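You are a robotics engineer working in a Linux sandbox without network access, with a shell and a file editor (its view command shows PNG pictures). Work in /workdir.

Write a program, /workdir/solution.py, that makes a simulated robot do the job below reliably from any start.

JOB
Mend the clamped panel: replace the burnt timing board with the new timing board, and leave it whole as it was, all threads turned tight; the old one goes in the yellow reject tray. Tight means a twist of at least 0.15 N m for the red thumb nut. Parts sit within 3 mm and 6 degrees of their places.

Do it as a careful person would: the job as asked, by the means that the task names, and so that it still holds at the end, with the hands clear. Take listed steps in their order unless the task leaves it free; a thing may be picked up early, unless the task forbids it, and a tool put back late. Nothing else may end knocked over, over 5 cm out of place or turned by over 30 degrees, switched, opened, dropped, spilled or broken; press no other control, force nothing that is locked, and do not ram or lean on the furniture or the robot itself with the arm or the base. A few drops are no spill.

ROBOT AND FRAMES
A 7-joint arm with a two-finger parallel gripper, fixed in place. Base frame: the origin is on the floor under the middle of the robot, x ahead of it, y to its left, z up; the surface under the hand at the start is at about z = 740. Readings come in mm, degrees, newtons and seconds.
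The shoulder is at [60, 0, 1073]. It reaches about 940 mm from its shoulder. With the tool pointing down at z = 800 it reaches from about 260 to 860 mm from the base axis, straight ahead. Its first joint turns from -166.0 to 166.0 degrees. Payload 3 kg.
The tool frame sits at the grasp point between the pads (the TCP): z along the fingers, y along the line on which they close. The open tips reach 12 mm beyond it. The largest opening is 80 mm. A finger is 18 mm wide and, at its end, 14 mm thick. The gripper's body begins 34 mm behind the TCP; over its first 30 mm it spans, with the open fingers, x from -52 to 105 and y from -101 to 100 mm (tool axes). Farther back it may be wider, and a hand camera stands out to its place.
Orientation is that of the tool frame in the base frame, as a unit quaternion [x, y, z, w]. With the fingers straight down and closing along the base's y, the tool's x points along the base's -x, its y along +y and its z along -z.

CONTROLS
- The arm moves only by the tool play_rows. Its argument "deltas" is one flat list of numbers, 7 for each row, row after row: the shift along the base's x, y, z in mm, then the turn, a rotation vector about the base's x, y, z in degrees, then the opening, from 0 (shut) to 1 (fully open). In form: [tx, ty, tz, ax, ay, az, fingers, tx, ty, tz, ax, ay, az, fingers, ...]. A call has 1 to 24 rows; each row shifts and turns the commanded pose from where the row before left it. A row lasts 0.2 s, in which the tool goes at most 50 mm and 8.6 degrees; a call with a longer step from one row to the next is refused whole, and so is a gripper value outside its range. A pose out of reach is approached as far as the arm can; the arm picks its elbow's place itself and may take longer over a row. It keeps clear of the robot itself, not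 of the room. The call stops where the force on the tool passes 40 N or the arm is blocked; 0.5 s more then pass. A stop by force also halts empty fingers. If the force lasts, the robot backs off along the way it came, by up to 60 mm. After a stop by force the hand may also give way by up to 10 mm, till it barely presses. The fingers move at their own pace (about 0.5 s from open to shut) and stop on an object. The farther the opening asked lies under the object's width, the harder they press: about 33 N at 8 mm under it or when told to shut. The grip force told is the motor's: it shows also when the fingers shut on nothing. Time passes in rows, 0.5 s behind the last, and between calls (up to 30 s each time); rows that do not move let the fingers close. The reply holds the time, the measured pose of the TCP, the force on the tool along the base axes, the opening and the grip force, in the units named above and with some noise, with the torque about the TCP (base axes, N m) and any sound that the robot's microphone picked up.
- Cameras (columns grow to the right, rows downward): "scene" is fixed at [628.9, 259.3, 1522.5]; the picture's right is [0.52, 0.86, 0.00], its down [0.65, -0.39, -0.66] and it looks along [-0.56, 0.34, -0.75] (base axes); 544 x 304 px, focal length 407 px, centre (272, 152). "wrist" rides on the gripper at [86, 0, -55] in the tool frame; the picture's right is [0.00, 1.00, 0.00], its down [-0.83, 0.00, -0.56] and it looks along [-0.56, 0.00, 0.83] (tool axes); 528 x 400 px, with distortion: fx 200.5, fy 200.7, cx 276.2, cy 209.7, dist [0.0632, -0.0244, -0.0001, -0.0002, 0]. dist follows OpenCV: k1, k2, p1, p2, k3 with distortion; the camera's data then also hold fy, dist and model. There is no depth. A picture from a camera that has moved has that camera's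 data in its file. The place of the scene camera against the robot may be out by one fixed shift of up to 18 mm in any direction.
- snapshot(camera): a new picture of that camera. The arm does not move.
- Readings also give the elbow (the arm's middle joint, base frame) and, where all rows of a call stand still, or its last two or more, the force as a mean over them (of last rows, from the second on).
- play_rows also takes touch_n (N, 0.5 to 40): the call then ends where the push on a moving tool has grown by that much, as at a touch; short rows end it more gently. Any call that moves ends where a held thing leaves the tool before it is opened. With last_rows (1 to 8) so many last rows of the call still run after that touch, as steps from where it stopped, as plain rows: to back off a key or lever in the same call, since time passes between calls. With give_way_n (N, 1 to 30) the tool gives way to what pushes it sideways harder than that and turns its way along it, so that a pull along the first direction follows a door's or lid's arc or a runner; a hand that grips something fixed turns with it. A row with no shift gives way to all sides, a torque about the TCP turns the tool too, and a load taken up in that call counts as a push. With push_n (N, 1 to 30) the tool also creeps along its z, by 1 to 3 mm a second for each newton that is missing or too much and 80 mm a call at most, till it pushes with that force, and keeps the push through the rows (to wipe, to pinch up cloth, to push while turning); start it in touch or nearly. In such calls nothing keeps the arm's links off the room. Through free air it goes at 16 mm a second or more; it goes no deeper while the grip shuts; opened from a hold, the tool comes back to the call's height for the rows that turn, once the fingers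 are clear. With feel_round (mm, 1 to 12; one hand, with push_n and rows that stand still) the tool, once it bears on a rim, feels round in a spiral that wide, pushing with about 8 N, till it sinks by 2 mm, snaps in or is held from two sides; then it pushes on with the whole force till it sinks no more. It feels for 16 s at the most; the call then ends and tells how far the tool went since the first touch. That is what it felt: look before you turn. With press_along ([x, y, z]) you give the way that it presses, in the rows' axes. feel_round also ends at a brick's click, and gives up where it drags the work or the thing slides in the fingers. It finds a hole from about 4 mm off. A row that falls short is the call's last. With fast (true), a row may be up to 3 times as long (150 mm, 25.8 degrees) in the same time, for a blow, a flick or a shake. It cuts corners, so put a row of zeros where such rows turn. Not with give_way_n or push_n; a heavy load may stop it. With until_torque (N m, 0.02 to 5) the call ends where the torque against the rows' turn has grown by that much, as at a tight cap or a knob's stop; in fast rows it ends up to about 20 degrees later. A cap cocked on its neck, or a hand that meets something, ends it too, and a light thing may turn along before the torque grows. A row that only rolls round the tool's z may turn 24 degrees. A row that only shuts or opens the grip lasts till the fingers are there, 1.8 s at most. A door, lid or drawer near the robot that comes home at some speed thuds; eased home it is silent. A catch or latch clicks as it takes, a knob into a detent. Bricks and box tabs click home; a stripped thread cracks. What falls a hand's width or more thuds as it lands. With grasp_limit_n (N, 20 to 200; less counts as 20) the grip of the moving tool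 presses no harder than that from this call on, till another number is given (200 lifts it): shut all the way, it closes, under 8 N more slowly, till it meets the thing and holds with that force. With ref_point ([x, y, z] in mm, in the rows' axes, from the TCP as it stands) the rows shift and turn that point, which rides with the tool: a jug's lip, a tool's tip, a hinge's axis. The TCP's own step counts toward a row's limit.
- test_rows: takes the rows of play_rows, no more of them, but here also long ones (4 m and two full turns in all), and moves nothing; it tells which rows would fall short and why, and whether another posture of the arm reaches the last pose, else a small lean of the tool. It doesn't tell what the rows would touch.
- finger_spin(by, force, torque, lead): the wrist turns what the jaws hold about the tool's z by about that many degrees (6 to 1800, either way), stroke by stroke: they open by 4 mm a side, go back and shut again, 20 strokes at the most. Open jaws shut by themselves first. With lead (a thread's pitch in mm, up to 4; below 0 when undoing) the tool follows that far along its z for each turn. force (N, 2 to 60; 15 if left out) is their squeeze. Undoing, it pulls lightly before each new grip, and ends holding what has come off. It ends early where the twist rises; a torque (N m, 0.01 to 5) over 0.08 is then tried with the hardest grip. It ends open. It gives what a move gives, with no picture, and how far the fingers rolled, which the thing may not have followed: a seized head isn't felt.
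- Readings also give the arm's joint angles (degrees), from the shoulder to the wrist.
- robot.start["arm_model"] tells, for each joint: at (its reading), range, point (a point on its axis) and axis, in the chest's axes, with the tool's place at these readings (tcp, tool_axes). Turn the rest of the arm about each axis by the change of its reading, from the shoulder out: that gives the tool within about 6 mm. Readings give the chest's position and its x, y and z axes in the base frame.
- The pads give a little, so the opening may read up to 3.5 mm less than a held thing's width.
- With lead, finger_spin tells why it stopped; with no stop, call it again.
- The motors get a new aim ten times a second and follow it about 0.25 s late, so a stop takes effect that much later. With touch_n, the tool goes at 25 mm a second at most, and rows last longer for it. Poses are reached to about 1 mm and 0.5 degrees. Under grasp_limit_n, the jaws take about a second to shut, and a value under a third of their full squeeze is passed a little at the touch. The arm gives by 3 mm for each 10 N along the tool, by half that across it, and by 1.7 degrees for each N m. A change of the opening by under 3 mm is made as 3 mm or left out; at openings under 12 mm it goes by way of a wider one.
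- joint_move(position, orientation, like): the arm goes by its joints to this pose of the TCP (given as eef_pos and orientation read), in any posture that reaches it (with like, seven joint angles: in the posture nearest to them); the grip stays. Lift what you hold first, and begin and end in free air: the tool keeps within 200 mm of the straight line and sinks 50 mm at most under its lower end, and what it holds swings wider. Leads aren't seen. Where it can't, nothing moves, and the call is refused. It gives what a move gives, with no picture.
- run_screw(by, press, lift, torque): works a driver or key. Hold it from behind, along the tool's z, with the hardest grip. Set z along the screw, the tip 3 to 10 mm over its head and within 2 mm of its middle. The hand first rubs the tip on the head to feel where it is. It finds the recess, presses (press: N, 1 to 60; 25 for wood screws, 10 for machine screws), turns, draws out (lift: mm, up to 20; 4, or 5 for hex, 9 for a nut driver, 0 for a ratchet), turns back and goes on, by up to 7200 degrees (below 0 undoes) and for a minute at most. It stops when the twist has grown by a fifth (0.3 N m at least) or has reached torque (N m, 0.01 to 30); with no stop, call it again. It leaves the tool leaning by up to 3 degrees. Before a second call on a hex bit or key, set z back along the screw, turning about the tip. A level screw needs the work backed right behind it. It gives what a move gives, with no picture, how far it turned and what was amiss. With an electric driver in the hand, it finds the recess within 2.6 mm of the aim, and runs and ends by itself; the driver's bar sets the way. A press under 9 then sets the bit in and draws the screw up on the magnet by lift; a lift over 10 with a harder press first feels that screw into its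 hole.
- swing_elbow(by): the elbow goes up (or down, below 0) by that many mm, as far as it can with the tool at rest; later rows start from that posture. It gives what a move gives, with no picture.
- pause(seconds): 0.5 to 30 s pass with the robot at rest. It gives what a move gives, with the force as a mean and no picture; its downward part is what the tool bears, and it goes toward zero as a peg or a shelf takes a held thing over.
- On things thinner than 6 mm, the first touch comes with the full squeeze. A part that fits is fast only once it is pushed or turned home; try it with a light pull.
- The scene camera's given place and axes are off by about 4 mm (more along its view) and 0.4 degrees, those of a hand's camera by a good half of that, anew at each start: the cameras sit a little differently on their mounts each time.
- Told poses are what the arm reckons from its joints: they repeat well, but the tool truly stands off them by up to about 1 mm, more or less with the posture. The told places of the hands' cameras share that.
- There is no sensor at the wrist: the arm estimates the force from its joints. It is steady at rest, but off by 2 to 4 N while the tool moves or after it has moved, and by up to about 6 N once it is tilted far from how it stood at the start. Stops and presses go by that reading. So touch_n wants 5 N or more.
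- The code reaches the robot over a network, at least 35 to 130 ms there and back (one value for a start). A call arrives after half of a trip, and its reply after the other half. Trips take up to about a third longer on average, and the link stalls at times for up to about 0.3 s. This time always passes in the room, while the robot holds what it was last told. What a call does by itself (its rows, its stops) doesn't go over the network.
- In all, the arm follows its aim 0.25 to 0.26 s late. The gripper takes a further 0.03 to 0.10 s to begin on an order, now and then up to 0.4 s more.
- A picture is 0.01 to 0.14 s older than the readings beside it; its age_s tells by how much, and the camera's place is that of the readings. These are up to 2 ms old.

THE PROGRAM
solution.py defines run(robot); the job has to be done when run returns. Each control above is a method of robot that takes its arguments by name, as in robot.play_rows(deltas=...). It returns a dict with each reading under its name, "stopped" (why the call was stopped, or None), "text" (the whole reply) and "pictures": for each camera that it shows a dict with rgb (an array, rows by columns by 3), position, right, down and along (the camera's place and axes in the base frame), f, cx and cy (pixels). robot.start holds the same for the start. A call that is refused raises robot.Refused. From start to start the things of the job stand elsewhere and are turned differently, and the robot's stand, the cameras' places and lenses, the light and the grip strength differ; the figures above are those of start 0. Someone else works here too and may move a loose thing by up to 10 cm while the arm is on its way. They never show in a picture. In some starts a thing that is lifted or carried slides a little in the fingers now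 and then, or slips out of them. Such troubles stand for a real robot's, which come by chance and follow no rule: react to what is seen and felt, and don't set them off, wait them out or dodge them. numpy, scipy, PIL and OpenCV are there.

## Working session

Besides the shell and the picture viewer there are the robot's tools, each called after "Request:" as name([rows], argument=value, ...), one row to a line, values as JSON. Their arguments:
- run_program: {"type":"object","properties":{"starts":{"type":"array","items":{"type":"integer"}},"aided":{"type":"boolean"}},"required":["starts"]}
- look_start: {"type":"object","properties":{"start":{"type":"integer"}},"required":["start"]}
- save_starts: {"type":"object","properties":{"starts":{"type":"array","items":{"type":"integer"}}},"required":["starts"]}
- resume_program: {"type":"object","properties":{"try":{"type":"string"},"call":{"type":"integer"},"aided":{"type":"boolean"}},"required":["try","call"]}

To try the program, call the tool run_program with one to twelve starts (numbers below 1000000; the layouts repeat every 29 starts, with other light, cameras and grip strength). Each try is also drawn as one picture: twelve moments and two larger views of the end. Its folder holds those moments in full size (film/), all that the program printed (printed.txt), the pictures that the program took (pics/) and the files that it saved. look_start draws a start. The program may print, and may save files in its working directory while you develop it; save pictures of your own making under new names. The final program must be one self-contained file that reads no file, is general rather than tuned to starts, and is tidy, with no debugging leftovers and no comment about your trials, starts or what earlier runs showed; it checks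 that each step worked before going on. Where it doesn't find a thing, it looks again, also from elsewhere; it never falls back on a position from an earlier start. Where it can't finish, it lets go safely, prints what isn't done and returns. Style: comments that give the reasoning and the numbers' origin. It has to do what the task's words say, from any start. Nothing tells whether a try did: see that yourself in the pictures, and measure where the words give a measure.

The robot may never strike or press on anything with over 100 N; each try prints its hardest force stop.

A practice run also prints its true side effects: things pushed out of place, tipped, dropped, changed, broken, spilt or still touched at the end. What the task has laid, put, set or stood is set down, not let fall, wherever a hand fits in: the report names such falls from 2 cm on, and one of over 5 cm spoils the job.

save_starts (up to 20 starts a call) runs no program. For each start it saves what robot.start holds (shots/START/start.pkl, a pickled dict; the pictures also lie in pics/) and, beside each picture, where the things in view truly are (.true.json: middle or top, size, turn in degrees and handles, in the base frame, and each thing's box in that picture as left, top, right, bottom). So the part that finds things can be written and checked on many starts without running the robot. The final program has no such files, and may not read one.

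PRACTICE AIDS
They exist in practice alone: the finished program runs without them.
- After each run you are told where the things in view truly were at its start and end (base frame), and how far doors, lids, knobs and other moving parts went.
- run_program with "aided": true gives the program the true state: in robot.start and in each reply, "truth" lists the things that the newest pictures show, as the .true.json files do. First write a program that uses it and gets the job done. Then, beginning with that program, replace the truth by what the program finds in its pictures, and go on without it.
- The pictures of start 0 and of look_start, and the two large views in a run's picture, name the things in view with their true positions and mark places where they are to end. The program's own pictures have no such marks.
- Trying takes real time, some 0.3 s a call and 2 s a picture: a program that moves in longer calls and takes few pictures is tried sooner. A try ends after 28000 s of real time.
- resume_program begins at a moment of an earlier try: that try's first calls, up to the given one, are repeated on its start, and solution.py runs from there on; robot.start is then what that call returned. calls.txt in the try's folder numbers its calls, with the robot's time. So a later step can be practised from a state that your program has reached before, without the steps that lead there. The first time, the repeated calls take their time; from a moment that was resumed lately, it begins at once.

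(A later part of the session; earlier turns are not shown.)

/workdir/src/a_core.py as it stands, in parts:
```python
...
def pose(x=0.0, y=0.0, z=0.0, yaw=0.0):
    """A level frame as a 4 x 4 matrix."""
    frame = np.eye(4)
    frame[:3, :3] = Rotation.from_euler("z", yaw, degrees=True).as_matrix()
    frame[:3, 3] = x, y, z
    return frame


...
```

```bash
cd /workdir; cat > dev/lg <<'E'
#!/bin/bash
# lg try [from-regex]
if [ -n "$2" ]; then sed -n "/$2/,\$p" /workdir/runs/$1/log.txt; else cat /workdir/runs/$1/log.txt; fi | grep -v "      fit" | sed 's/  */ /g; s/stopped in row//; s/the commanded pose.*\[\]//; s/\[ /[/g' | cut -c1-${W:-170}
E
chmod +x dev/lg; dev/lg 015_start1 "Done: take off the left cable"
```

```text
[202 322s] >>> Done: take off the left cable link
[204 325s] located reject tray [239.93 20.18 -0.49 -0.02 0.57] | est-true [-0.35 -0.58 -0.09] true yaw -45.0 tilt 0
[206 328s] located burnt timing board [-0.42 0.3 31.8 0.05 1.16] | est-true [-0.11 -0.2 -0.6 ] true yaw -45.0 tilt 0
[212 335s] feel short -1.2 p [456.5 441.9 785.1] F [1.1 0.9 -0.4]
[215 336s] holds burnt timing board w 31.0 in_hand [-28.68 29.56 12.78] sight [-28.68 29.56 12.78] | est-true [0.82 0.02 -0.18] true yaw -45.0 tilt 0
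[218 343s] hold check burnt timing board slide 0.8 in_hand [-28.4 29.6 12.94] | est-true [-0.28 0.18 -0.03] true yaw 44.0 tilt 0
[220 347s] feel short -0.2 p [672.6 334.7 757.2] F [0.2 -1. -1. ]
[224 350s] located burnt timing board [229.81 20.22 3.39 89.85 0.7 ] | est-true [-0.42 -0.39 -0.83] true yaw 45.0 tilt 0
[224 350s] >>> Done: lay the burnt board in the reject tray
[226 353s] located new timing board [295.29 -127.87 17.6 -25.36 0.63] | est-true [0.27 -0.47 -0.57] true yaw -70.0 tilt 0
[230 357s] feel short -0.0 p [563.8 179.2 766.6] F [-0.4 1.5 -1.1]
[232 359s] holds new timing board w 49.0 in_hand [-0.38 -10.36 8.04] sight [-0.38 -10.36 8.04] | est-true [0.52 -0.31 -0.17] true yaw -71.0 tilt 0
[234 363s] . {} p [493.2, 355.6, 806.2] F [-0.7, 2.2, -1.4] Tz 0.01 w 0.0  12: the held thing left the tool;  
[234 363s] >>> fit the new timing board: it slipped out of the fingers; trying again
[239 370s] located new timing board [167.97 -65.47 11.83 -51.12 20.44] | est-true [0.51 0.38 0.81] true yaw -96.0 tilt 20
[243 376s] feel short -2.0 p [501.4 287.5 769.2] F [0.4 -0.8 0.4]
[246 378s] holds new timing board w 31.0 in_hand [-28.77 29.47 12.22] sight [-28.77 29.47 12.22] | est-true [0.25 -0.07 0.75] true yaw -97.0 tilt 21
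[249 384s] hold check new timing board slide 2.4 in_hand [-28.87 28.69 13.27] | est-true [0.73 -0.12 -0.17] true yaw -45.0 tilt 1
[254 388s] lined up; tool home [454.56 441.99 785.09 -135.42 0.72] err [0.66 -0.21 0.11 0.15 -0.19]
[255 392s] feel short 0.3 p [454.8 442.3 785.4] F [1.7 2. -1.6]
[259 396s] located new timing board [-0.95 0.28 32.03 -1.07 2.07] | est-true [0.34 -0.73 -0.54] true yaw -46.0 tilt 0
[259 396s] >>> Done: fit the new timing board
[261 399s] located left cable link [100.6 -160.38 0.55 0.2 0.74] | est-true [0.33 -1.02 1.21] true yaw -45.0 tilt 0
[268 406s] feel short -0.3 p [412.3 297.8 755.8] F [-0.8 0.6 -1.9]
[270 407s] holds left cable link w 30.2 in_hand [-0.15 -0.19 15.22] sight [0.72 -0.19 14.9 ] | est-true [0.44 -1.09 0.88] true yaw -45.0 tilt 0
[273 413s] hold check left cable link slide 0.5 in_hand [-0.19 0.22 15.17] | est-true [0.25 -0.94 1.14] true yaw -45.0 tilt 3
[275 415s] lined up; tool home [405.38 475.83 790.69 -45.55 2.21] err [0.18 0.23 -0.25 0.18 -0.11]
[277 418s] feel short 1.8 p [405.8 475.5 792.5] F [-0.6 -0.1 0.3]
[278 424s] . {'touch_n': 22} p [405.3, 475.3, 791.0] F [-0.5, 0.3, -0.4] Tz 0.1 w 30.2  23: the force on the tool changed by as much as was ask ['heard: snap'] 
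[282 427s] located left cable link [-30.33 -39.94 36.14 0.02 0.4 ] | est-true [0.38 -0.25 0.73] true yaw -45.0 tilt 0
[282 427s] >>> Done: plug in the left cable link
[284 430s] located right cable link [60.42 -159.39 0.5 0.19 0.75] | est-true [0.71 -0.94 1.14] true yaw -45.0 tilt 0
[288 434s] feel short -0.4 p [384.9 327.1 755.6] F [1.2 2. -2.7]
[290 435s] holds right cable link w 30.2 in_hand [-0.41 -0.13 15.09] sight [-1.03 -0.13 14.4 ] | est-true [0.89 -0.79 -1.2 ] true yaw -45.0 tilt 1
[293 441s] hold check right cable link slide inf in_hand [-0.41 -0.13 15.09] | est-true [0.76 -0.43 2.51] true yaw -44.0 tilt 4
[294 442s] lined up; tool home [447.3 433.59 790.18 -43.63 3.83] err [-0.5 0.09 0.24 0.06 0.3 ]
[296 445s] feel short 5.0 p [448. 433.7 795.2] F [-0.5 0. 2.1]
[297 449s] . {'touch_n': 22} p [447.5, 433.4, 793.6] F [-0.3, -0.6, 1.0] Tz 0.17 w 29.9  19: the force on the tool changed by as much as was ask ['heard: snap'] 
[301 452s] located right cable link [30.05 -39.98 35.86 1.05 0.62] | est-true [-0.07 -0.16 0.47] true yaw -44.0 tilt 0
[301 452s] >>> Done: plug in the right cable link
[303 456s] located shield cover [-76.26 -150.47 0.58 0.3 2.91] | est-true [0.59 -0.86 0.72] true yaw -45.0 tilt 3
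[307 460s] feel short -0.1 p [285.6 421.1 771.2] F [1.4 0.8 -0.3]
[309 461s] holds shield cover w 29.5 in_hand [-13.06 -0.64 30.13] sight [-13.06 -0.64 30.13] | est-true [0.22 -0.23 1.17] true yaw -45.0 tilt 3
[312 467s] hold check shield cover slide 0.7 in_hand [-12.92 -0.64 29.81] | est-true [-0.08 -0.86 1.44] true yaw -45.0 tilt 0
[313 468s] lined up; tool home [446.38 474.44 803.8 -134.85 2.32] err [-0.42 -0.46 0.28 -0.05 -0.03]
[314 471s] feel short 0.3 p [447.4 475.5 804.1] F [0.7 -0.4 -1.5]
[318 475s] located shield cover [-0.49 0.36 33.03 0.85 1.96] | est-true [0.35 -0.21 0.59] true yaw -45.0 tilt 3
[318 475s] >>> Done: put the shield cover on
[320 478s] located left thumb nut [20.84 -214.11 0.82 -90.34 0.8 ] | est-true [0.07 -0.5 1.15] true yaw -172.0 tilt 0
[326 484s] feel short 0.6 p [318.6 316.9 755.4] F [2.2 0.6 -0.2]
[328 485s] holds left thumb nut w 24.8 in_hand [0.48 -0.33 14.56] sight [-1.05 -0.33 14.25] | est-true [-0.55 -0.65 -0.16] true yaw -172.0 tilt 1
[331 493s] hold check left thumb nut slide 3.0 in_hand [-2.2 0.29 14.94] | est-true [-2.53 -0.92 -0.74] true yaw -37.0 tilt 1
[336 497s] lined up; tool home [424.04 516.18 810.3 -0.14 0.02] err [-0.46 -0.12 0.1 -0.01 -0.14]
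[338 500s] feel short 4.7 p [424.5 516.3 815. ] F [1.8 0.9 -1.4]
[341 502s] hold check left thumb nut slide 3.5 in_hand [-2.61 0.55 14.91] | est-true [-3.04 -1.22 -0.81] true yaw -37.0 tilt 1
[342 503s] lined up; tool home [424.52 516.47 810.33 -0.15 0.02] err [-0.18 0.07 0.1 -0.01 -0.15]
[344 506s] feel short 4.8 p [424.9 516.1 815.1] F [-0.2 -1.1 -1.5]
[345 511s] . {'push_n': 8, 'feel_round': 3} p [421.3, 516.1, 809.3] F [0.8, -0.5, -2.2] Tz 0.19 w 24.8  4: it sank and bears again, or is held from two sides; [] time: 51
[346 512s] feel short -1.0 p [421.3 516.1 809.3] F [0.5 -0.2 -1.9]
[396 602s] . {'until_torque': 0.3} p [421.3, 515.6, 802.6] F [0.0, 3.3, -0.1] Tz -0.07 w 23.8  4: the torque grew by the amount asked; the commanded p [] 
[398 605s] . {'until_torque': 0.3} p [421.5, 515.7, 803.0] F [-1.0, -1.6, -2.1] Tz -0.09 w 23.8  3: the torque grew by the amount asked; the commanded p [] 
[400 607s] >>> Done: tighten the left thumb nut
[402 611s] located right thumb nut [19.55 -135.74 0.66 -89.72 0.79] | est-true [-0.38 -0.31 0.98] true yaw -178.0 tilt 0
[407 617s] feel short -0.4 p [373.2 372.7 754.1] F [-1.4 1.2 -0.6]
[409 618s] holds right thumb nut w 25.2 in_hand [0.21 0.15 13.56] sight [0.21 0.15 13.56] | est-true [-0.06 -0.24 0.54] true yaw -178.0 tilt 0
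[412 626s] hold check right thumb nut slide 0.2 in_hand [0.16 0.1 13.74] | est-true [-0.63 -0.6 -0.24] true yaw -43.0 tilt 0
[414 628s] lined up; tool home [488.04 449.22 809.15 -0.16 0.02] err [-0.26 -0.28 0.1 -0.24 0.19]
[415 630s] feel short -0.1 p [487.7 449.6 809. ] F [-0.3 1.4 -1.8]
[465 720s] . {'until_torque': 0.3} p [488.2, 448.3, 802.2] F [-1.0, -1.7, -2.7] Tz -0.08 w 23.8  5: the torque grew by the amount asked; the commanded p [] 
[467 723s] . {'until_torque': 0.3} p [488.0, 449.7, 802.4] F [-0.9, -0.3, 0.8] Tz -0.07 w 25.2  3: the torque grew by the amount asked; the commanded p [] 
[469 725s] >>> Done: tighten the right thumb nut
```

```bash
cd /workdir; dev/lg 015_start0 "Done: plug in the left" | head -12; echo; dev/lg 015_start2 "Done: take off the left cable" | head -12; echo; dev/lg 015_start3 "Done: put the shield" | head -40; grep -h "survey" runs/015*/log.txt
```

```text
[272 437s] >>> Done: plug in the left cable link
[276 440s] located right cable link [35.12 -176.59 1.13 0.68 0.69] | est-true [1.87 -0.83 1.65] true yaw 1.0 tilt 0
[281 446s] feel short 9.0 p [115.7 435.2 765.6] F [1.8 -0.7 2.1]
[281 446s] >>> plug in the right cable link: the fingers came down on something; trying again
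[284 448s] located right cable link [34.96 -176.82 0.59 0.7 0.75] | est-true [1.7 -1.04 1.12] true yaw 1.0 tilt 0
[292 455s] feel short 9.5 p [116.4 435.4 766. ] F [2.3 0.2 1.4]
[292 455s] >>> plug in the right cable link: the fingers came down on something; trying again
[295 458s] located right cable link [34.81 -176.48 0.92 0.75 0.7 ] | est-true [1.55 -0.67 1.44] true yaw 1.0 tilt 0
[303 466s] feel short 9.4 p [115.8 436. 765.8] F [0.2 -0.8 -0.5]
[303 466s] >>> plug in the right cable link: the fingers came down on something; trying again
[306 468s] located right cable link [34.89 -176.47 0.91 0.89 0.61] | est-true [1.64 -0.69 1.44] true yaw 1.0 tilt 0
[311 473s] feel short 9.8 p [115.7 435.6 765.8] F [-0.2 -2.8 1. ]

[218 349s] >>> Done: take off the left cable link
[224 355s] located reject tray [240.58 19.03 -0.64 0.04 0.3 ] | est-true [1.1 -1.25 0.02] true yaw -45.0 tilt 0
[226 358s] located burnt timing board [0.14 0.42 31.74 0.06 1.81] | est-true [1.05 -0.53 -0.68] true yaw -45.0 tilt 0
[230 362s] feel short 46.9 p [554.7 471.5 832.6] F [-0.6 1.5 1.1]
[230 362s] >>> lay the burnt board in the reject tray: the fingers came down on something; trying again
[233 366s] located reject tray [240.93 18.7 -1.04 0.04 0.63] | est-true [1.16 -1.62 -0.37] true yaw -45.0 tilt 0
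[235 369s] located burnt timing board [-0.04 0.1 32.07 0.09 1.98] | est-true [0.7 -0.64 -0.37] true yaw -45.0 tilt 0
[239 374s] feel short 47.1 p [554.8 471.1 832.5] F [0.4 1.7 0.6]
[239 374s] >>> lay the burnt board in the reject tray: the fingers came down on something; trying again
[242 377s] located reject tray [240.54 18.79 -1.09 0.05 0.53] | est-true [1.01 -1.32 -0.43] true yaw -45.0 tilt 0
[244 380s] located burnt timing board [0.28 0.11 31.8 -0.12 1.59] | est-true [0.91 -0.81 -0.57] true yaw -45.0 tilt 0
[248 385s] feel short 47.5 p [554.8 471.3 833.5] F [-1.7 1.2 -0.2]

[309 450s] >>> Done: put the shield cover on
[311 453s] located left thumb nut [19.91 -214.37 -0.46 -90.54 1.42] | est-true [0.03 -0.3 0.4 ] true yaw -113.0 tilt 0
[316 458s] feel short -0.6 p [199.3 397.4 753.1] F [-0.8 -0.9 1. ]
[318 459s] holds left thumb nut w 23.5 in_hand [-1.01 -0.15 13.43] sight [-2.21 -0.15 13.29] | est-true [-0.51 0.28 -0.43] true yaw -113.0 tilt 0
[321 467s] hold check left thumb nut slide 4.0 in_hand [-4.8 0.5 13.26] | est-true [-3.5 -3.52 -0.48] true yaw 22.0 tilt 0
[323 468s] lined up; tool home [135.54 615.85 808.99 45.06 0.07] err [0.34 0.15 -0.17 -0.06 0.04]
[325 471s] feel short 5.0 p [135. 615.7 814. ] F [-1.5 -0.5 1.6]
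[328 474s] hold check left thumb nut slide 4.6 in_hand [-5.25 0.76 13.48] | est-true [-2.95 -4.58 -0.98] true yaw 23.0 tilt 0
[330 475s] lined up; tool home [135.57 616.51 809.28 45.06 0.07] err [-0.33 0.41 -0.18 -0.05 0.04]
[332 478s] feel short 4.6 p [135.9 616.2 813.9] F [0.3 -1.4 1.1]
[333 489s] . {'push_n': 8, 'feel_round': 3} p [140.1, 618.3, 809.9] F [-0.1, -0.6, 1.7] Tz -0.02 w 23.5  4: it sank and bears again, or is held from two sides; [] time: 4
[334 490s] feel short 0.6 p [140.1 618.3 809.9] F [-0.3 -1.1 2.1]
[344 507s] . {'until_torque': 0.3} p [138.6, 618.8, 808.0] F [-1.9, -1.4, 0.4] Tz -0.1 w 4.4  1: the force on the tool passed its limit at 40 N (the [] 
[344 507s] >>> tighten the left thumb nut: the nut isn't between the fingers; trying again
[345 508s] . {} p [138.6, 618.8, 808.0] F [-0.8, 3.6, -0.1] Tz -0.16 w 4.2  2: the force on the tool passed its limit at 52 N (the [] 
[346 509s] . {} p [138.6, 618.8, 808.0] F [-0.9, 3.4, 0.2] Tz -0.17 w 4.2  2: the force on the tool passed its limit at 56 N (the [] 
[347 510s] . {} p [138.5, 618.7, 808.1] F [-0.2, 6.1, 0.2] Tz -0.07 w 4.2  2: the force on the tool passed its limit at 46 N (the [] 
[348 511s] . {} p [138.5, 618.7, 808.1] F [-0.7, 5.0, 0.2] Tz -0.17 w 4.2  2: the force on the tool passed its limit at 54 N (the [] 
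[349 512s] . {} p [138.5, 618.6, 808.1] F [-0.3, 6.2, 0.3] Tz -0.12 w 4.2  2: the force on the tool passed its limit at 61 N (the [] 
[350 513s] . {} p [138.5, 618.6, 808.2] F [0.2, 5.3, 0.1] Tz -0.12 w 4.2  2: the force on the tool passed its limit at 45 N (the [] 
[351 514s] . {} p [138.5, 618.5, 808.2] F [-0.3, 4.1, 0.5] Tz -0.24 w 4.2  2: the force on the tool passed its limit at 55 N (the [] 
[351 514s] >>> Stopped: the arm can't get there:  2: the force on the tool passed its limit at 55 N (the readings are from after the stop); the commanded pose is now the 
[18 26s] survey panel [ 81.21 611.86 739.99  -0.13   0.08] mount [ 0.11  0.14 -2.16 -0.1   0.05  0.03]
[17 25s] survey panel [455.09 482.37 740.3  -45.14   0.02] mount [-1.75 -0.11  3.29  0.12 -0.05  0.03]
[17 27s] survey panel [561.81 517.46 740.43 -44.71   0.13] mount [ 0.22  0.04  2.22 -0.24  0.17 -0.01]
[18 25s] survey panel [179.56 612.17 740.59   0.13   0.07] mount [-0.46  0.36 -4.15 -0.05  0.22 -0.23]
```

```bash
cd /workdir; ls; wc -l src/* dev/*; cat src/a_core.py
```

```text
dev
pics
runs
shots
solution.py
src
start0
  290 src/a_core.py
  107 src/b_parts.py
  120 src/c_arm.py
  376 src/d_cell.py
  310 src/e_job.py
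   73 dev/base.py
   15 dev/crop.py
   18 dev/e1.py
   11 dev/e10.py
   12 dev/e2.py
   18 dev/e3.py
   22 dev/e4.py
   16 dev/e5.py
   14 dev/e6.py
   24 dev/e7.py
   14 dev/e8.py
   25 dev/e9.py
   43 dev/geo.py
    3 dev/lg
   35 dev/lib.py
   74 dev/log.py
   49 dev/m1.py
   12 dev/m2.py
    8 dev/mk.sh
   13 dev/mont.py
    7 dev/show.py
   19 dev/t1.py
   15 dev/t2.py
   10 dev/t3.py
   16 dev/t4.py
 1769 total
import copy
import itertools

import cv2
import numpy as np
from scipy.ndimage import map_coordinates
from scipy.spatial.transform import Rotation

# ---------------------------------------------------------------- poses

def pose(x=0.0, y=0.0, z=0.0, yaw=0.0):
    """A level frame as a 4 x 4 matrix."""
    frame = np.eye(4)
    frame[:3, :3] = Rotation.from_euler("z", yaw, degrees=True).as_matrix()
    frame[:3, 3] = x, y, z
    return frame


DOWN = np.diag([1.0, -1.0, -1.0, 1.0])  # turns a level frame into a tool that points down


def moved(frame, step):
    """The frame shifted by step[:3] and turned about its origin by step[3:] (base axes)."""
    new = frame.copy()
    new[:3, :3] = Rotation.from_rotvec(step[3:], degrees=True).as_matrix() @ frame[:3, :3]
    new[:3, 3] += step[:3]
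    return new


def lifted(frame, height):
    return moved(frame, [0, 0, height, 0, 0, 0])


def between(start, end):
    """The step that moved() needs to get from one frame to the other."""
    turn = Rotation.from_matrix(end[:3, :3] @ start[:3, :3].T).as_rotvec(degrees=True)
    return np.r_[end[:3, 3] - start[:3, 3], turn]


def place(frame, points):
    return np.asarray(points, float) @ frame[:3, :3].T + frame[:3, 3]


def inverse(frame):
    return np.linalg.inv(frame)


def yaw_of(frame):
    return np.degrees(np.arctan2(frame[1, 0], frame[0, 0]))


def tilt_of(frame):
    return np.degrees(np.arccos(np.clip(abs(frame[2, 2]), 0, 1)))


def wrap(angle, period=360.0):
    return (angle + period / 2) % period - period / 2


# ---------------------------------------------------------------- pictures

# Weights of red, green and blue that make a part stand out from what lies round it.
TINTS = {
    "orange": (1, 0, -1), "not orange": (-1, 0, 1), "red": (1, -1, 0), "blue": (-1, 0, 1),
    "green": (-1, 1, 0), "cream": (1, 0, 0), "dark": (-0.4, -0.4, -0.2), "grey": (0.4, 0.4, 0.2),
}


class View:
    """One picture with its camera. `mount` is the camera's error in its own axes."""

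    def __init__(self, picture, mount=np.zeros(6), tool=None, opening=0.0):
        self.rgb = np.asarray(picture["rgb"], np.float32)
        self.told = np.eye(4)
        self.told[:3] = np.column_stack([picture[k] for k in ("right", "down", "along", "position")])
        self.camera = self.told @ moved(np.eye(4), mount)
        self.focal = np.array([picture["f"], picture.get("fy", picture["f"])], float)
        self.centre = np.array([picture["cx"], picture["cy"]], float)
        self.dist = np.array(picture.get("dist", np.zeros(5)), float)
        self.tool = tool
        self.tints = {}
        self.clear = np.ones(self.rgb.shape[:2], np.uint8)
        if tool is not None:
            self._mask_hand(opening)

    def _mask_hand(self, opening):
        """Blanks the gripper's body and the fingers, which slant outward from the pads."""
        self.clear[int(0.94 * len(self.clear)):] = 0
        for side in (1, -1):
            for piece in (((10.5, 2, 13), (-8, 2, 14)), ((-2, 8, 16), (-34, 16, 29))):
                self.blank(place(self.tool, [(x, side * (opening / 2 + y), z) for z, *ys in piece
                                             for y in ys for x in (-9.5, 9.5)]))

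    def blank(self, points):
        """Takes what lies behind a body with these corners out of the picture."""
        pixels = self.project(points).clip(-2000, 2000).round().astype(np.int32)
        cv2.fillConvexPoly(self.clear, cv2.convexHull(pixels), 0)

    def project(self, points, camera=None):
        local = place(inverse(self.camera if camera is None else camera), points)
        xy = local[..., :2] / np.maximum(local[..., 2:], 1e-6)
        x, y = xy[..., 0], xy[..., 1]
        # The lens formula folds back beyond the picture's corners (r * r = 3), so it is held there.
        r2 = np.minimum(x * x + y * y, 3.0)
        k1, k2, p1, p2, k3 = self.dist
        xy = xy * (1 + r2 * (k1 + r2 * (k2 + r2 * k3)) + 2 * (p1 * y + p2 * x).clip(-0.1, 0.1))[..., None]
        return (xy + r2[..., None] * [p2, p1]) * self.focal + self.centre

    def on_level(self, pixels, z):
        """Where the sight lines of these pixels meet the height z (those that do)."""
        lens = np.array([[self.focal[0], 0, self.centre[0]], [0, self.focal[1], self.centre[1]], [0, 0, 1]])
        if not len(pixels):
            return np.zeros((0, 3))
        flat = cv2.undistortPoints(np.array(pixels, float)[:, None], lens, self.dist)[:, 0]
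        rays = np.column_stack([flat, np.ones(len(flat))]) @ self.camera[:3, :3].T
        rays = rays[rays[:, 2] < -0.05]
        return self.camera[:3, 3] + rays * (z - self.camera[2, 3]) / rays[:, 2:]

    def shows(self, pixels):
        """Which of these pixels lie in the picture and aren't hidden by the hand."""
        height, width = self.clear.shape
        u, v = np.moveaxis(np.round(pixels).clip(-1, 10000).astype(int), -1, 0)
        inside = (u >= 0) & (u < width) & (v >= 0) & (v < height)
        return inside & (self.clear[v.clip(0, height - 1), u.clip(0, width - 1)] > 0)

    def tint(self, name):
        if name not in self.tints:
            self.tints[name] = cv2.GaussianBlur(self.rgb @ np.float32(TINTS[name]), (0, 0), 0.7)
        return self.tints[name]

    def from_above(self, frame, half_x, half_y, cell):
        """The frame's xy plane as a map (rows along y, columns along x), and where it is seen."""
        x, y = np.meshgrid(np.arange(-half_x, half_x + cell / 2, cell),
                           np.arange(-half_y, half_y + cell / 2, cell))
        pixels = self.project(place(frame, np.stack([x, y, 0 * x], -1))).clip(-9, 9999)
        rgb = cv2.remap(self.rgb, pixels.astype(np.float32), None, cv2.INTER_LINEAR)
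        return rgb, self.shows(pixels)


# ---------------------------------------------------------------- outlines and their fit

EDGE_NOISE = 0.7  # pixels; more than one edge point's scatter, since neighbours err alike
GOOD_FIT = 0.5    # share of an outline that has to be met; shade and other parts hide some of it


class Outline:
    """Points along an edge of a part, across which a tint falls outward.

    `wall` is the depth of a wall of the same colour under the edge: where that wall faces
    the camera, the visible border is its foot. None leaves those points out.
    """

    def __init__(self, points, normals, tint, wall=0.0, weight=1.0):
        self.points, self.normals = np.array(points, float), np.array(normals, float)
        self.tint, self.wall, self.weight = tint, wall, weight


def ring(x, y, z, radius, tint, count=16, **options):
    angles = np.arange(count) * 2 * np.pi / count
    normals = np.column_stack([np.cos(angles), np.sin(angles), 0 * angles])
    return Outline(np.array([x, y, z]) + radius * normals, normals, tint, **options)


def box(x, y, z, length, width, tint, counts=(8, 8), sides=("+x", "-x", "+y", "-y"), **options):
    points, normals = [], []
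    for side in sides:
        axis, sign = "xy".index(side[1]), float(side[0] + "1")
        size = np.array([length, width, 0.0])
        normal, along = sign * np.eye(3)[axis], np.eye(3)[1 - axis]
        for share in (np.arange(counts[1 - axis]) + 1) / (counts[1 - axis] + 1) - 0.5:
            points.append(np.array([x, y, z]) + size * (normal / 2 + share * along))
            normals.append(normal)
    return Outline(points, normals, tint, **options)


def find_edges(view, outlines, frame, reach):
    """Looks for each outline point's edge within `reach` pixels across it.

    Gives the points (part axes), the picture's directions across the edge, the edge's place
    along these, its weight, and the number of points that should have been seen.
    """
    found, expected = [], 0
    offsets = np.arange(-np.ceil(reach) - 1, np.ceil(reach) + 1.1, 0.5)
    eye = place(inverse(frame), view.camera[:3, 3])
    for outline in outlines:
        points, normals = outline.points.copy(), outline.normals
        facing = np.sum((eye - points) * normals, 1) > 0
        if outline.wall:
            points[facing, 2] -= outline.wall
        pixels = view.project(place(frame, points))
        along = view.project(place(frame, points + 0.2 * np.cross(normals, [0, 0, 1]))) - pixels
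        along /= np.linalg.norm(along, axis=1, keepdims=True) + 1e-9
        across = along[:, ::-1] * [1, -1]
        outward = view.project(place(frame, points + 0.2 * normals)) - pixels
        across *= np.sign(np.sum(across * outward, 1))[:, None]
        seen = view.shows(pixels) & view.shows(pixels + 2 * across) & view.shows(pixels - 2 * across)
        if outline.wall is None:
            seen &= ~facing
        line = pixels[:, None] + offsets[:, None] * across[:, None]
        profile = np.mean([map_coordinates(view.tint(outline.tint), (line + s * along[:, None]).T[::-1],
                                           order=1, mode="nearest").T for s in (-0.7, 0.7)], 0)
        fall = profile[:, :-2] - profile[:, 2:]
        if outline.tint == "grey":  # bare metal is lighter or darker than its ground, by the light
            fall = abs(fall)
        # Of two like edges the nearer one counts.
        best = np.argmax((fall * (1 - 0.5 * (offsets[1:-1] / offsets[-1]) ** 2))[:, 1:-1], 1) + 1
        before, peak, after = (fall[np.arange(len(best)), best + i] for i in (-1, 0, 1))
        shift = offsets[best + 1] + 0.25 * (after - before) / np.maximum(2 * peak - before - after, 1e-6)
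        good = seen & (peak > 3.5) & (peak >= np.maximum(before, after))  # 3.5 levels is over the grain
        weight = outline.weight * np.clip(peak / 10, 0, 1)
        rows = np.column_stack([points, across, np.sum(pixels * across, 1) + shift, weight])
        found.append(rows[good])
        expected += seen.sum()
    found = np.vstack(found)
    return found[:, :3], found[:, 3:5], found[:, 5], found[:, 6], expected


def fit(views, outlines, frame, slack, reaches=(7, 4, 2.5), mount_slack=None):
    """Moves a frame till its outlines lie on the pictures' edges.

    `slack` tells how far the frame may be off (three shifts in mm, three turns in degrees).
    With `mount_slack` the camera's mount is fitted too. Gives the frame, the share of the
    outline that was met within a pixel, and the mount.
    """
    slack = np.r_[slack, mount_slack] if mount_slack is not None else np.array(slack, float)
    change, share = np.zeros(len(slack)), 0.0

    def misses(change):
        trial = moved(frame, change[:6])
        cameras = [v.told @ moved(np.eye(4), change[6:]) if len(change) > 6 else None for v in views]
        return np.concatenate([np.sum(view.project(place(trial, points), camera) * across, 1) - edge
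                               for view, camera, (points, across, edge, _, _)
                               in zip(views, cameras, edges)])

    for reach in reaches:
        edges = [find_edges(view, outlines, moved(frame, change[:6]), reach) for view in views]
        weights = np.concatenate([edge[3] for edge in edges])
        if len(weights) < 12:
            return frame, 0.0, change[6:]
        for _ in range(5):  # Gauss-Newton; edges far off the rest count for little
            miss = misses(change)
            slopes = np.column_stack([(misses(change + 0.01 * unit) - miss) / 0.01
                                      for unit in np.eye(len(change))])
            weighted = slopes.T * weights / (1 + (miss / (reach / 4)) ** 2) / EDGE_NOISE ** 2
            change = change - np.linalg.solve(weighted @ slopes + np.diag(slack ** -2),
                                              weighted @ miss + change * slack ** -2)
        if len(change) > 6:
            for view in views:
                view.camera = view.told @ moved(np.eye(4), change[6:])
        share = np.sum(abs(misses(change)) < 1.0) / sum(edge[4] for edge in edges)
    return moved(frame, change[:6]), share, change[6:]


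# Hue range (degrees) and least saturation of each colour, wide enough for shade and colour cast.
COLOURS = {"red": (-18, 13, 0.42), "orange": (15, 43, 0.55), "yellow": (43, 66, 0.55),
           "green": (125, 180, 0.35), "blue": (203, 240, 0.62)}


def coloured(rgb, colour):
    """Where a picture has that colour. Black is what is under half as bright as its surroundings."""
    hue, saturation, value = cv2.split(cv2.cvtColor(cv2.GaussianBlur(rgb, (0, 0), 0.7), cv2.COLOR_RGB2HSV))
    if colour == "black":
        return value < 0.5 * cv2.morphologyEx(value, cv2.MORPH_CLOSE, np.ones((45, 45), np.uint8))
    low, high, least = COLOURS[colour]
    return ((hue - low) % 360 < high - low) & (saturation > least) & (value > 18)


def patches(view, frame, colour, length, width, radius, count):
    """Where a frame's plane shows a rectangle of that colour and size best: frames along its length."""
    cell = 1.0 if length < 60 else 2.0
    rgb, seen = view.from_above(frame, radius, radius, cell)
    # What is hidden speaks a little against a patch, both inside it and round it.
    inside = np.where(seen, coloured(rgb, colour), 0.3).astype(np.float32)
    outside = np.where(seen, inside, 0.15).astype(np.float32)
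    half = int((np.hypot(length, width) / 2 + 9) / cell)
    y, x = np.mgrid[-half:half + 1, -half:half + 1] * cell
    scores, angles = [], np.arange(0, 180, 6 if length > 60 else 12)
    for angle in np.radians(angles):
        beyond = np.maximum(abs(x * np.cos(angle) + y * np.sin(angle)) - length / 2,
                            abs(y * np.cos(angle) - x * np.sin(angle)) - width / 2)
        core, rim = np.float32(beyond < 0), np.float32((beyond > 0) & (beyond < 6))
        scores.append(cv2.filter2D(inside, -1, core / core.sum(), borderType=cv2.BORDER_CONSTANT)
                      - cv2.filter2D(outside, -1, rim / rim.sum(), borderType=cv2.BORDER_REPLICATE))
    best, which = np.max(scores, 0), np.argmax(scores, 0)
    found = []
    while len(found) < count and best.max() > 0.28:
        row, column = np.unravel_index(np.argmax(best), best.shape)
        found.append(frame @ pose(column * cell - radius, row * cell - radius, 0, angles[which[row, column]]))
        cv2.circle(best, (int(column), int(row)), int(0.8 * width / cell), 0, -1)
    return found
```

```bash
cd /workdir; cat src/b_parts.py src/c_arm.py
```

```text
# ---------------------------------------------------------------- the panel and its parts
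# Sizes are in mm and were measured on the parts. The panel's frame lies on the bench under the
# middle between the two studs, with x along them and y toward the back. A part's frame lies at
# its foot. A block is (x, y, length, width, top): the room that something takes up.

SIDES = (1, -1)
STUD_X, STUD_TIP = 47.0, 61.0
CLAMPS = [(124.0 * side, y) for side in SIDES for y in (-86.0, 66.0)]
CLAMP_TOP, STRIP_TOP, PANEL_TOP = 22.6, 32.5, 20.0

PANEL_OUTLINES = (
    [box(x, y, CLAMP_TOP, 27.3, 27.3, "orange", (5, 5), wall=None) for x, y in CLAMPS]
    + [ring(x, y, CLAMP_TOP + 1.2, 4.0, "not orange", 12) for x, y in CLAMPS]
    + [box(84 * side, -54.8, STRIP_TOP, 32.4, 16, "green", (5, 2), ("+y", "+x" if side > 0 else "-x"))
       for side in SIDES])
PANEL_COLOURS = {"green": [(0, -55, 200, 16, STRIP_TOP)], "orange": [(x, y, 28, 28, 24) for x, y in CLAMPS]}
PANEL_BLOCKS = ([(0, -10, 268, 172, PANEL_TOP)] + PANEL_COLOURS["green"] + PANEL_COLOURS["orange"]
                + [block for side in SIDES for block in (
                    (30 * side, -52, 32, 9, 36.5),        # the strip's sockets
                    (30 * side, -27, 6, 6, 31),           # posts under the board
                    (STUD_X * side, 0, 12, 12, 31),
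                    (STUD_X * side, 0, 5, 5, STUD_TIP))])


class Grasp:
    """Where the tool takes a part (part's frame), how far it opens, and the width it then reads."""

    def __init__(self, x, y, z, yaw, opening, width, by_touch=False):
        self.tool, self.opening, self.width = pose(x, y, z, yaw) @ DOWN, opening, width
        self.by_touch = by_touch


class Part:
    """A loose thing: how it looks, how it is taken, and where it was last seen.

    `patch` is its colour, the middle of that patch, and the patch's length, width and direction.
    `period` is the turn after which it is the same again (0: it is round).
    """

    def __init__(self, name, outlines, patch, blocks, grasps=(), period=360):
        self.name, self.outlines, self.patch = name, outlines, patch
        self.blocks, self.grasps, self.period = blocks, grasps, period
        self.top = max(block[4] for block in blocks)
        self.frame = None
        self.home = None
        self.astray = False

    def points(self):
        """A net of points over its underside, in its own frame."""
        x, y, length, width, _ = self.blocks[0]
        return net((x - length / 2, x + length / 2), (y - width / 2, y + width / 2), (0, 0), 8)

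    def corners(self):
        return [corner for block in self.blocks for corner in corners(block)]


def corners(block, foot=0.0):
    x, y, length, width, top = block
    return [(x + i * length / 2, y + j * width / 2, z) for i in SIDES for j in SIDES for z in (foot, top)]


def net(xs, ys, zs, spacing):
    """Points through a box, at most `spacing` apart."""
    axes = [np.linspace(low, high, int(np.ceil(abs(high - low) / spacing)) + 1) for low, high in (xs, ys, zs)]
    return np.stack(np.meshgrid(*axes), -1).reshape(-1, 3)


# The fingertips reach 12 mm under the tool's point, so each grasp leaves them 0.5 to 3.5 mm
# over what the part stands on, or beside the board's rest.

def thumb_nut(name):
    outlines = [ring(0, 0, 14, 12.5, "red", 32, wall=13), ring(0, 0, 14, 2.3, "dark", 8)]
    return Part(name, outlines, ("red", (0, 0, 10), 29, 25, 0), [(0, 0, 24, 24, 14)],
                [Grasp(0, 0, 14, 0, 34, 24.3)], period=0)


def cable_link(name):
    return Part(name, [box(0, 0, 8.6, 26.0, 30.8, "orange", (10, 10), wall=0.8)],
                ("orange", (0, 0, 8.6), 31, 26, 90), [(0, 0, 26, 31, 8.6)],
                [Grasp(0, 0, 15.5, 0, 39, 30.1)], period=180)


def shield_cover():
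    """It is taken by its black heat sink, whose finned back gives no clean edge."""
    outlines = ([box(0, -12, 32, 30, 40, "dark", (6, 6), ("+x", "-x", "-y"), wall=15),
                 box(0, -22, 17, 127.5, 85.5, "grey", (10, 7), weight=0.5)]
                + [ring(STUD_X * side, 0, 17, 2.8, "dark", 10) for side in SIDES])
    return Part("shield cover", outlines, ("black", (0, -12, 24), 46, 32, 90),
                [(0, -22, 128, 86, 17), (0, -12, 30, 40, 32)], [Grasp(0, -12, 31, -90, 42, 29.7)])


def timing_board(name, colour):
    """It is taken across its edges where it lies high, and by a socket's ends where it lies flat."""
    outlines = ([box(0, -10, 1.6, 112, 50, colour, (14, 8))]
                + [ring(STUD_X * side, 0, 1.6, 6.1, "cream", 16) for side in SIDES]
                + [box(30 * side, -28, 3.2, 27, 8.6, "cream", (5, 1), ("+y", "-y"), wall=1.6) for side in SIDES])
    blocks = [(0, -10, 112, 50, 1.6)] + [(30 * side, -28, 31, 9, 5) for side in SIDES]
    grasps = [Grasp(0, -10, 8.5, 0, 62, 48.8)] + [Grasp(30 * side, -28, 14.1, -90, 38, 30.8, True) for side in SIDES]
    return Part(name, outlines, (colour, (0, -10, 1.6), 112, 50, 0), blocks, grasps)


def reject_tray():
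    walls = ([(55 * side, 0, 5, 160, 22) for side in SIDES] + [(0, 77.5 * side, 115, 5, 22) for side in SIDES])
    return Part("reject tray", [box(0, 0, 22, 115, 160, "orange", (12, 16), wall=None)],
                ("yellow", (0, 0, 16), 160, 115, 90), [(0, 0, 115, 160, 4)] + walls, period=180)


# ---------------------------------------------------------------- the arm

class GiveUp(Exception):
    """A step can't be finished."""


class Mishap(Exception):
    """A part has got away or isn't where it was seen: the step starts again."""


FINGER_TIP = 12.0  # mm beyond the tool's point
TOUCH = 7.0        # N; the force reading wanders by up to 4 N in a move
STILL = np.zeros(6)


def hand_points(opening):
    """A net over the hand's underside (tool frame): pads, slanting fingers and body."""
    pad = net((-9, 9), (0, 14), (FINGER_TIP, FINGER_TIP), 3)
    slant = [(x, y, z) for x in (-9, 0, 9) for y, z in ((16, -4), (20, -12), (24, -20), (29, -30))]
    finger = np.vstack([pad, slant]) + [0, opening / 2, 0]
    return np.vstack([finger, finger * [1, -1, 1], net((-52, 105), (-101, 101), (-34, -34), 9)])


class Arm:
    """Moves the tool, and keeps track of the pose that it was last told (`aim`)."""

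    def __init__(self, robot):
        self.robot = robot
        self.roll_range = robot.start["arm_model"]["range"][6]
        self.held_width = None
        self._read(robot.start)
        self.aim, self.opening = self.tool, self.width

    def _read(self, reply):
        self.reply = reply
        self.tool = pose(*reply["eef_pos"])
        self.tool[:3, :3] = Rotation.from_quat(reply["orientation"]).as_matrix()
        self.width, self.force = reply["grip_width"], np.array(reply["ft_force"], float)

    def heard(self, sound):
        return any(line.startswith("heard") and sound in line for line in self.reply["text"].split("\n"))

    def play(self, steps, openings=None, **options):
        """Plays one call's rows and tells whether it was stopped."""
        # The robot rounds each row to a tenth; rounding the running sum keeps that from adding up.
        steps = np.diff(np.round(np.cumsum([STILL] + list(steps), 0), 1), axis=0)
        openings = [self.opening] * len(steps) if openings is None else openings
        rows = np.column_stack([steps, np.clip(np.array(openings) / 80, 0, 1)])
        self._read(self.robot.play_rows(deltas=rows.ravel().tolist(), **options))
        self.opening = openings[-1]
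        for step in steps:
            self.aim = moved(self.aim, step)
        if self.reply["stopped"]:
            self.aim = self.tool
        if self.held_width is not None and self.width < 0.5 * self.held_width:
            raise Mishap("it slipped out of the fingers")
        return bool(self.reply["stopped"])

    def follow(self, frames, pace=45.0, **options):
        """Goes through the frames, resting at each None; tells whether it was stopped."""
        steps, last = [], self.aim
        for frame in frames:
            if frame is None:
                steps += [STILL] if steps else []
                continue
            step = between(last, frame)
            if abs(step).max() > 0.05:
                count = int(np.ceil(max(np.linalg.norm(step[:3]) / pace, np.linalg.norm(step[3:]) / 8.3)))
                steps, last = steps + [step / count] * count, frame
        return any(self.play(steps[i:i + 24], **options) for i in range(0, len(steps), 24))

    def settle(self, target):
        """Trims the pose in free air. Poses come in steps of 1 mm and 0.5 degrees, so an error of
        half a step is left alone, and only part of a larger one is taken out at a time."""
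        for _ in range(4):
            error = between(self.tool, target)
            error = np.where(abs(error) > [0.55] * 3 + [0.32] * 3, 0.65 * error, 0)
            if not error.any() or abs(error).max() > 8:
                break
            self.play([error])
        self.aim = target

    def shift(self, z, pace=20.0, **options):
        return self.follow([lifted(self.aim, z)], pace, **options)

    def feel(self, target, beyond=0.0, pace=3.0, way=(0, 0, -1)):
        """Goes along `way` till it touches, at most `beyond` past the target. Tells how far short
        of the target it is. A stray force reading can end a move, so an early touch is tried twice."""
        def short(frame):
            return (target[:3, 3] - frame[:3, 3]) @ way

        for _ in range(4):
            before = short(self.tool)
            end = moved(self.aim, np.r_[np.array(way) * (short(self.aim) + beyond), 0, 0, 0])
            if not self.follow([end], pace, touch_n=TOUCH) or min(before - short(self.tool), short(self.tool)) < 1.5:
                break
        return short(self.tool)

    def fingers(self, opening):
        self.held_width = None
        self.play([STILL], [opening])

    def turn_to(self, target):
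        """The turn about the vertical to that pose that leaves the last joint nearest the middle of
        its range, and the room then left to that joint. The joint also takes up the arm's swing."""
        swing = wrap(np.degrees(np.arctan2(target[1, 3], target[0, 3])
                                - np.arctan2(self.aim[1, 3], self.aim[0, 3])))
        turn = wrap(yaw_of(target) - yaw_of(self.aim))
        off_middle = self.reply["joint angles"][6] + swing - turn - np.mean(self.roll_range)
        return turn + off_middle - wrap(off_middle), np.ptp(self.roll_range) / 2 - abs(wrap(off_middle))

    def way_to(self, target, spacing):
        """Frames along the straight line to a pose."""
        turn, _ = self.turn_to(target)
        step = between(moved(self.aim, [0, 0, 0, 0, 0, turn]), target)
        count = int(np.ceil(max(np.linalg.norm(step[:2]) / spacing, abs(turn) / 8, 1)))
        return [moved(moved(self.aim, [0, 0, 0, 0, 0, turn * share]), step * share)
                for share in np.linspace(0, 1, count + 1)]
```

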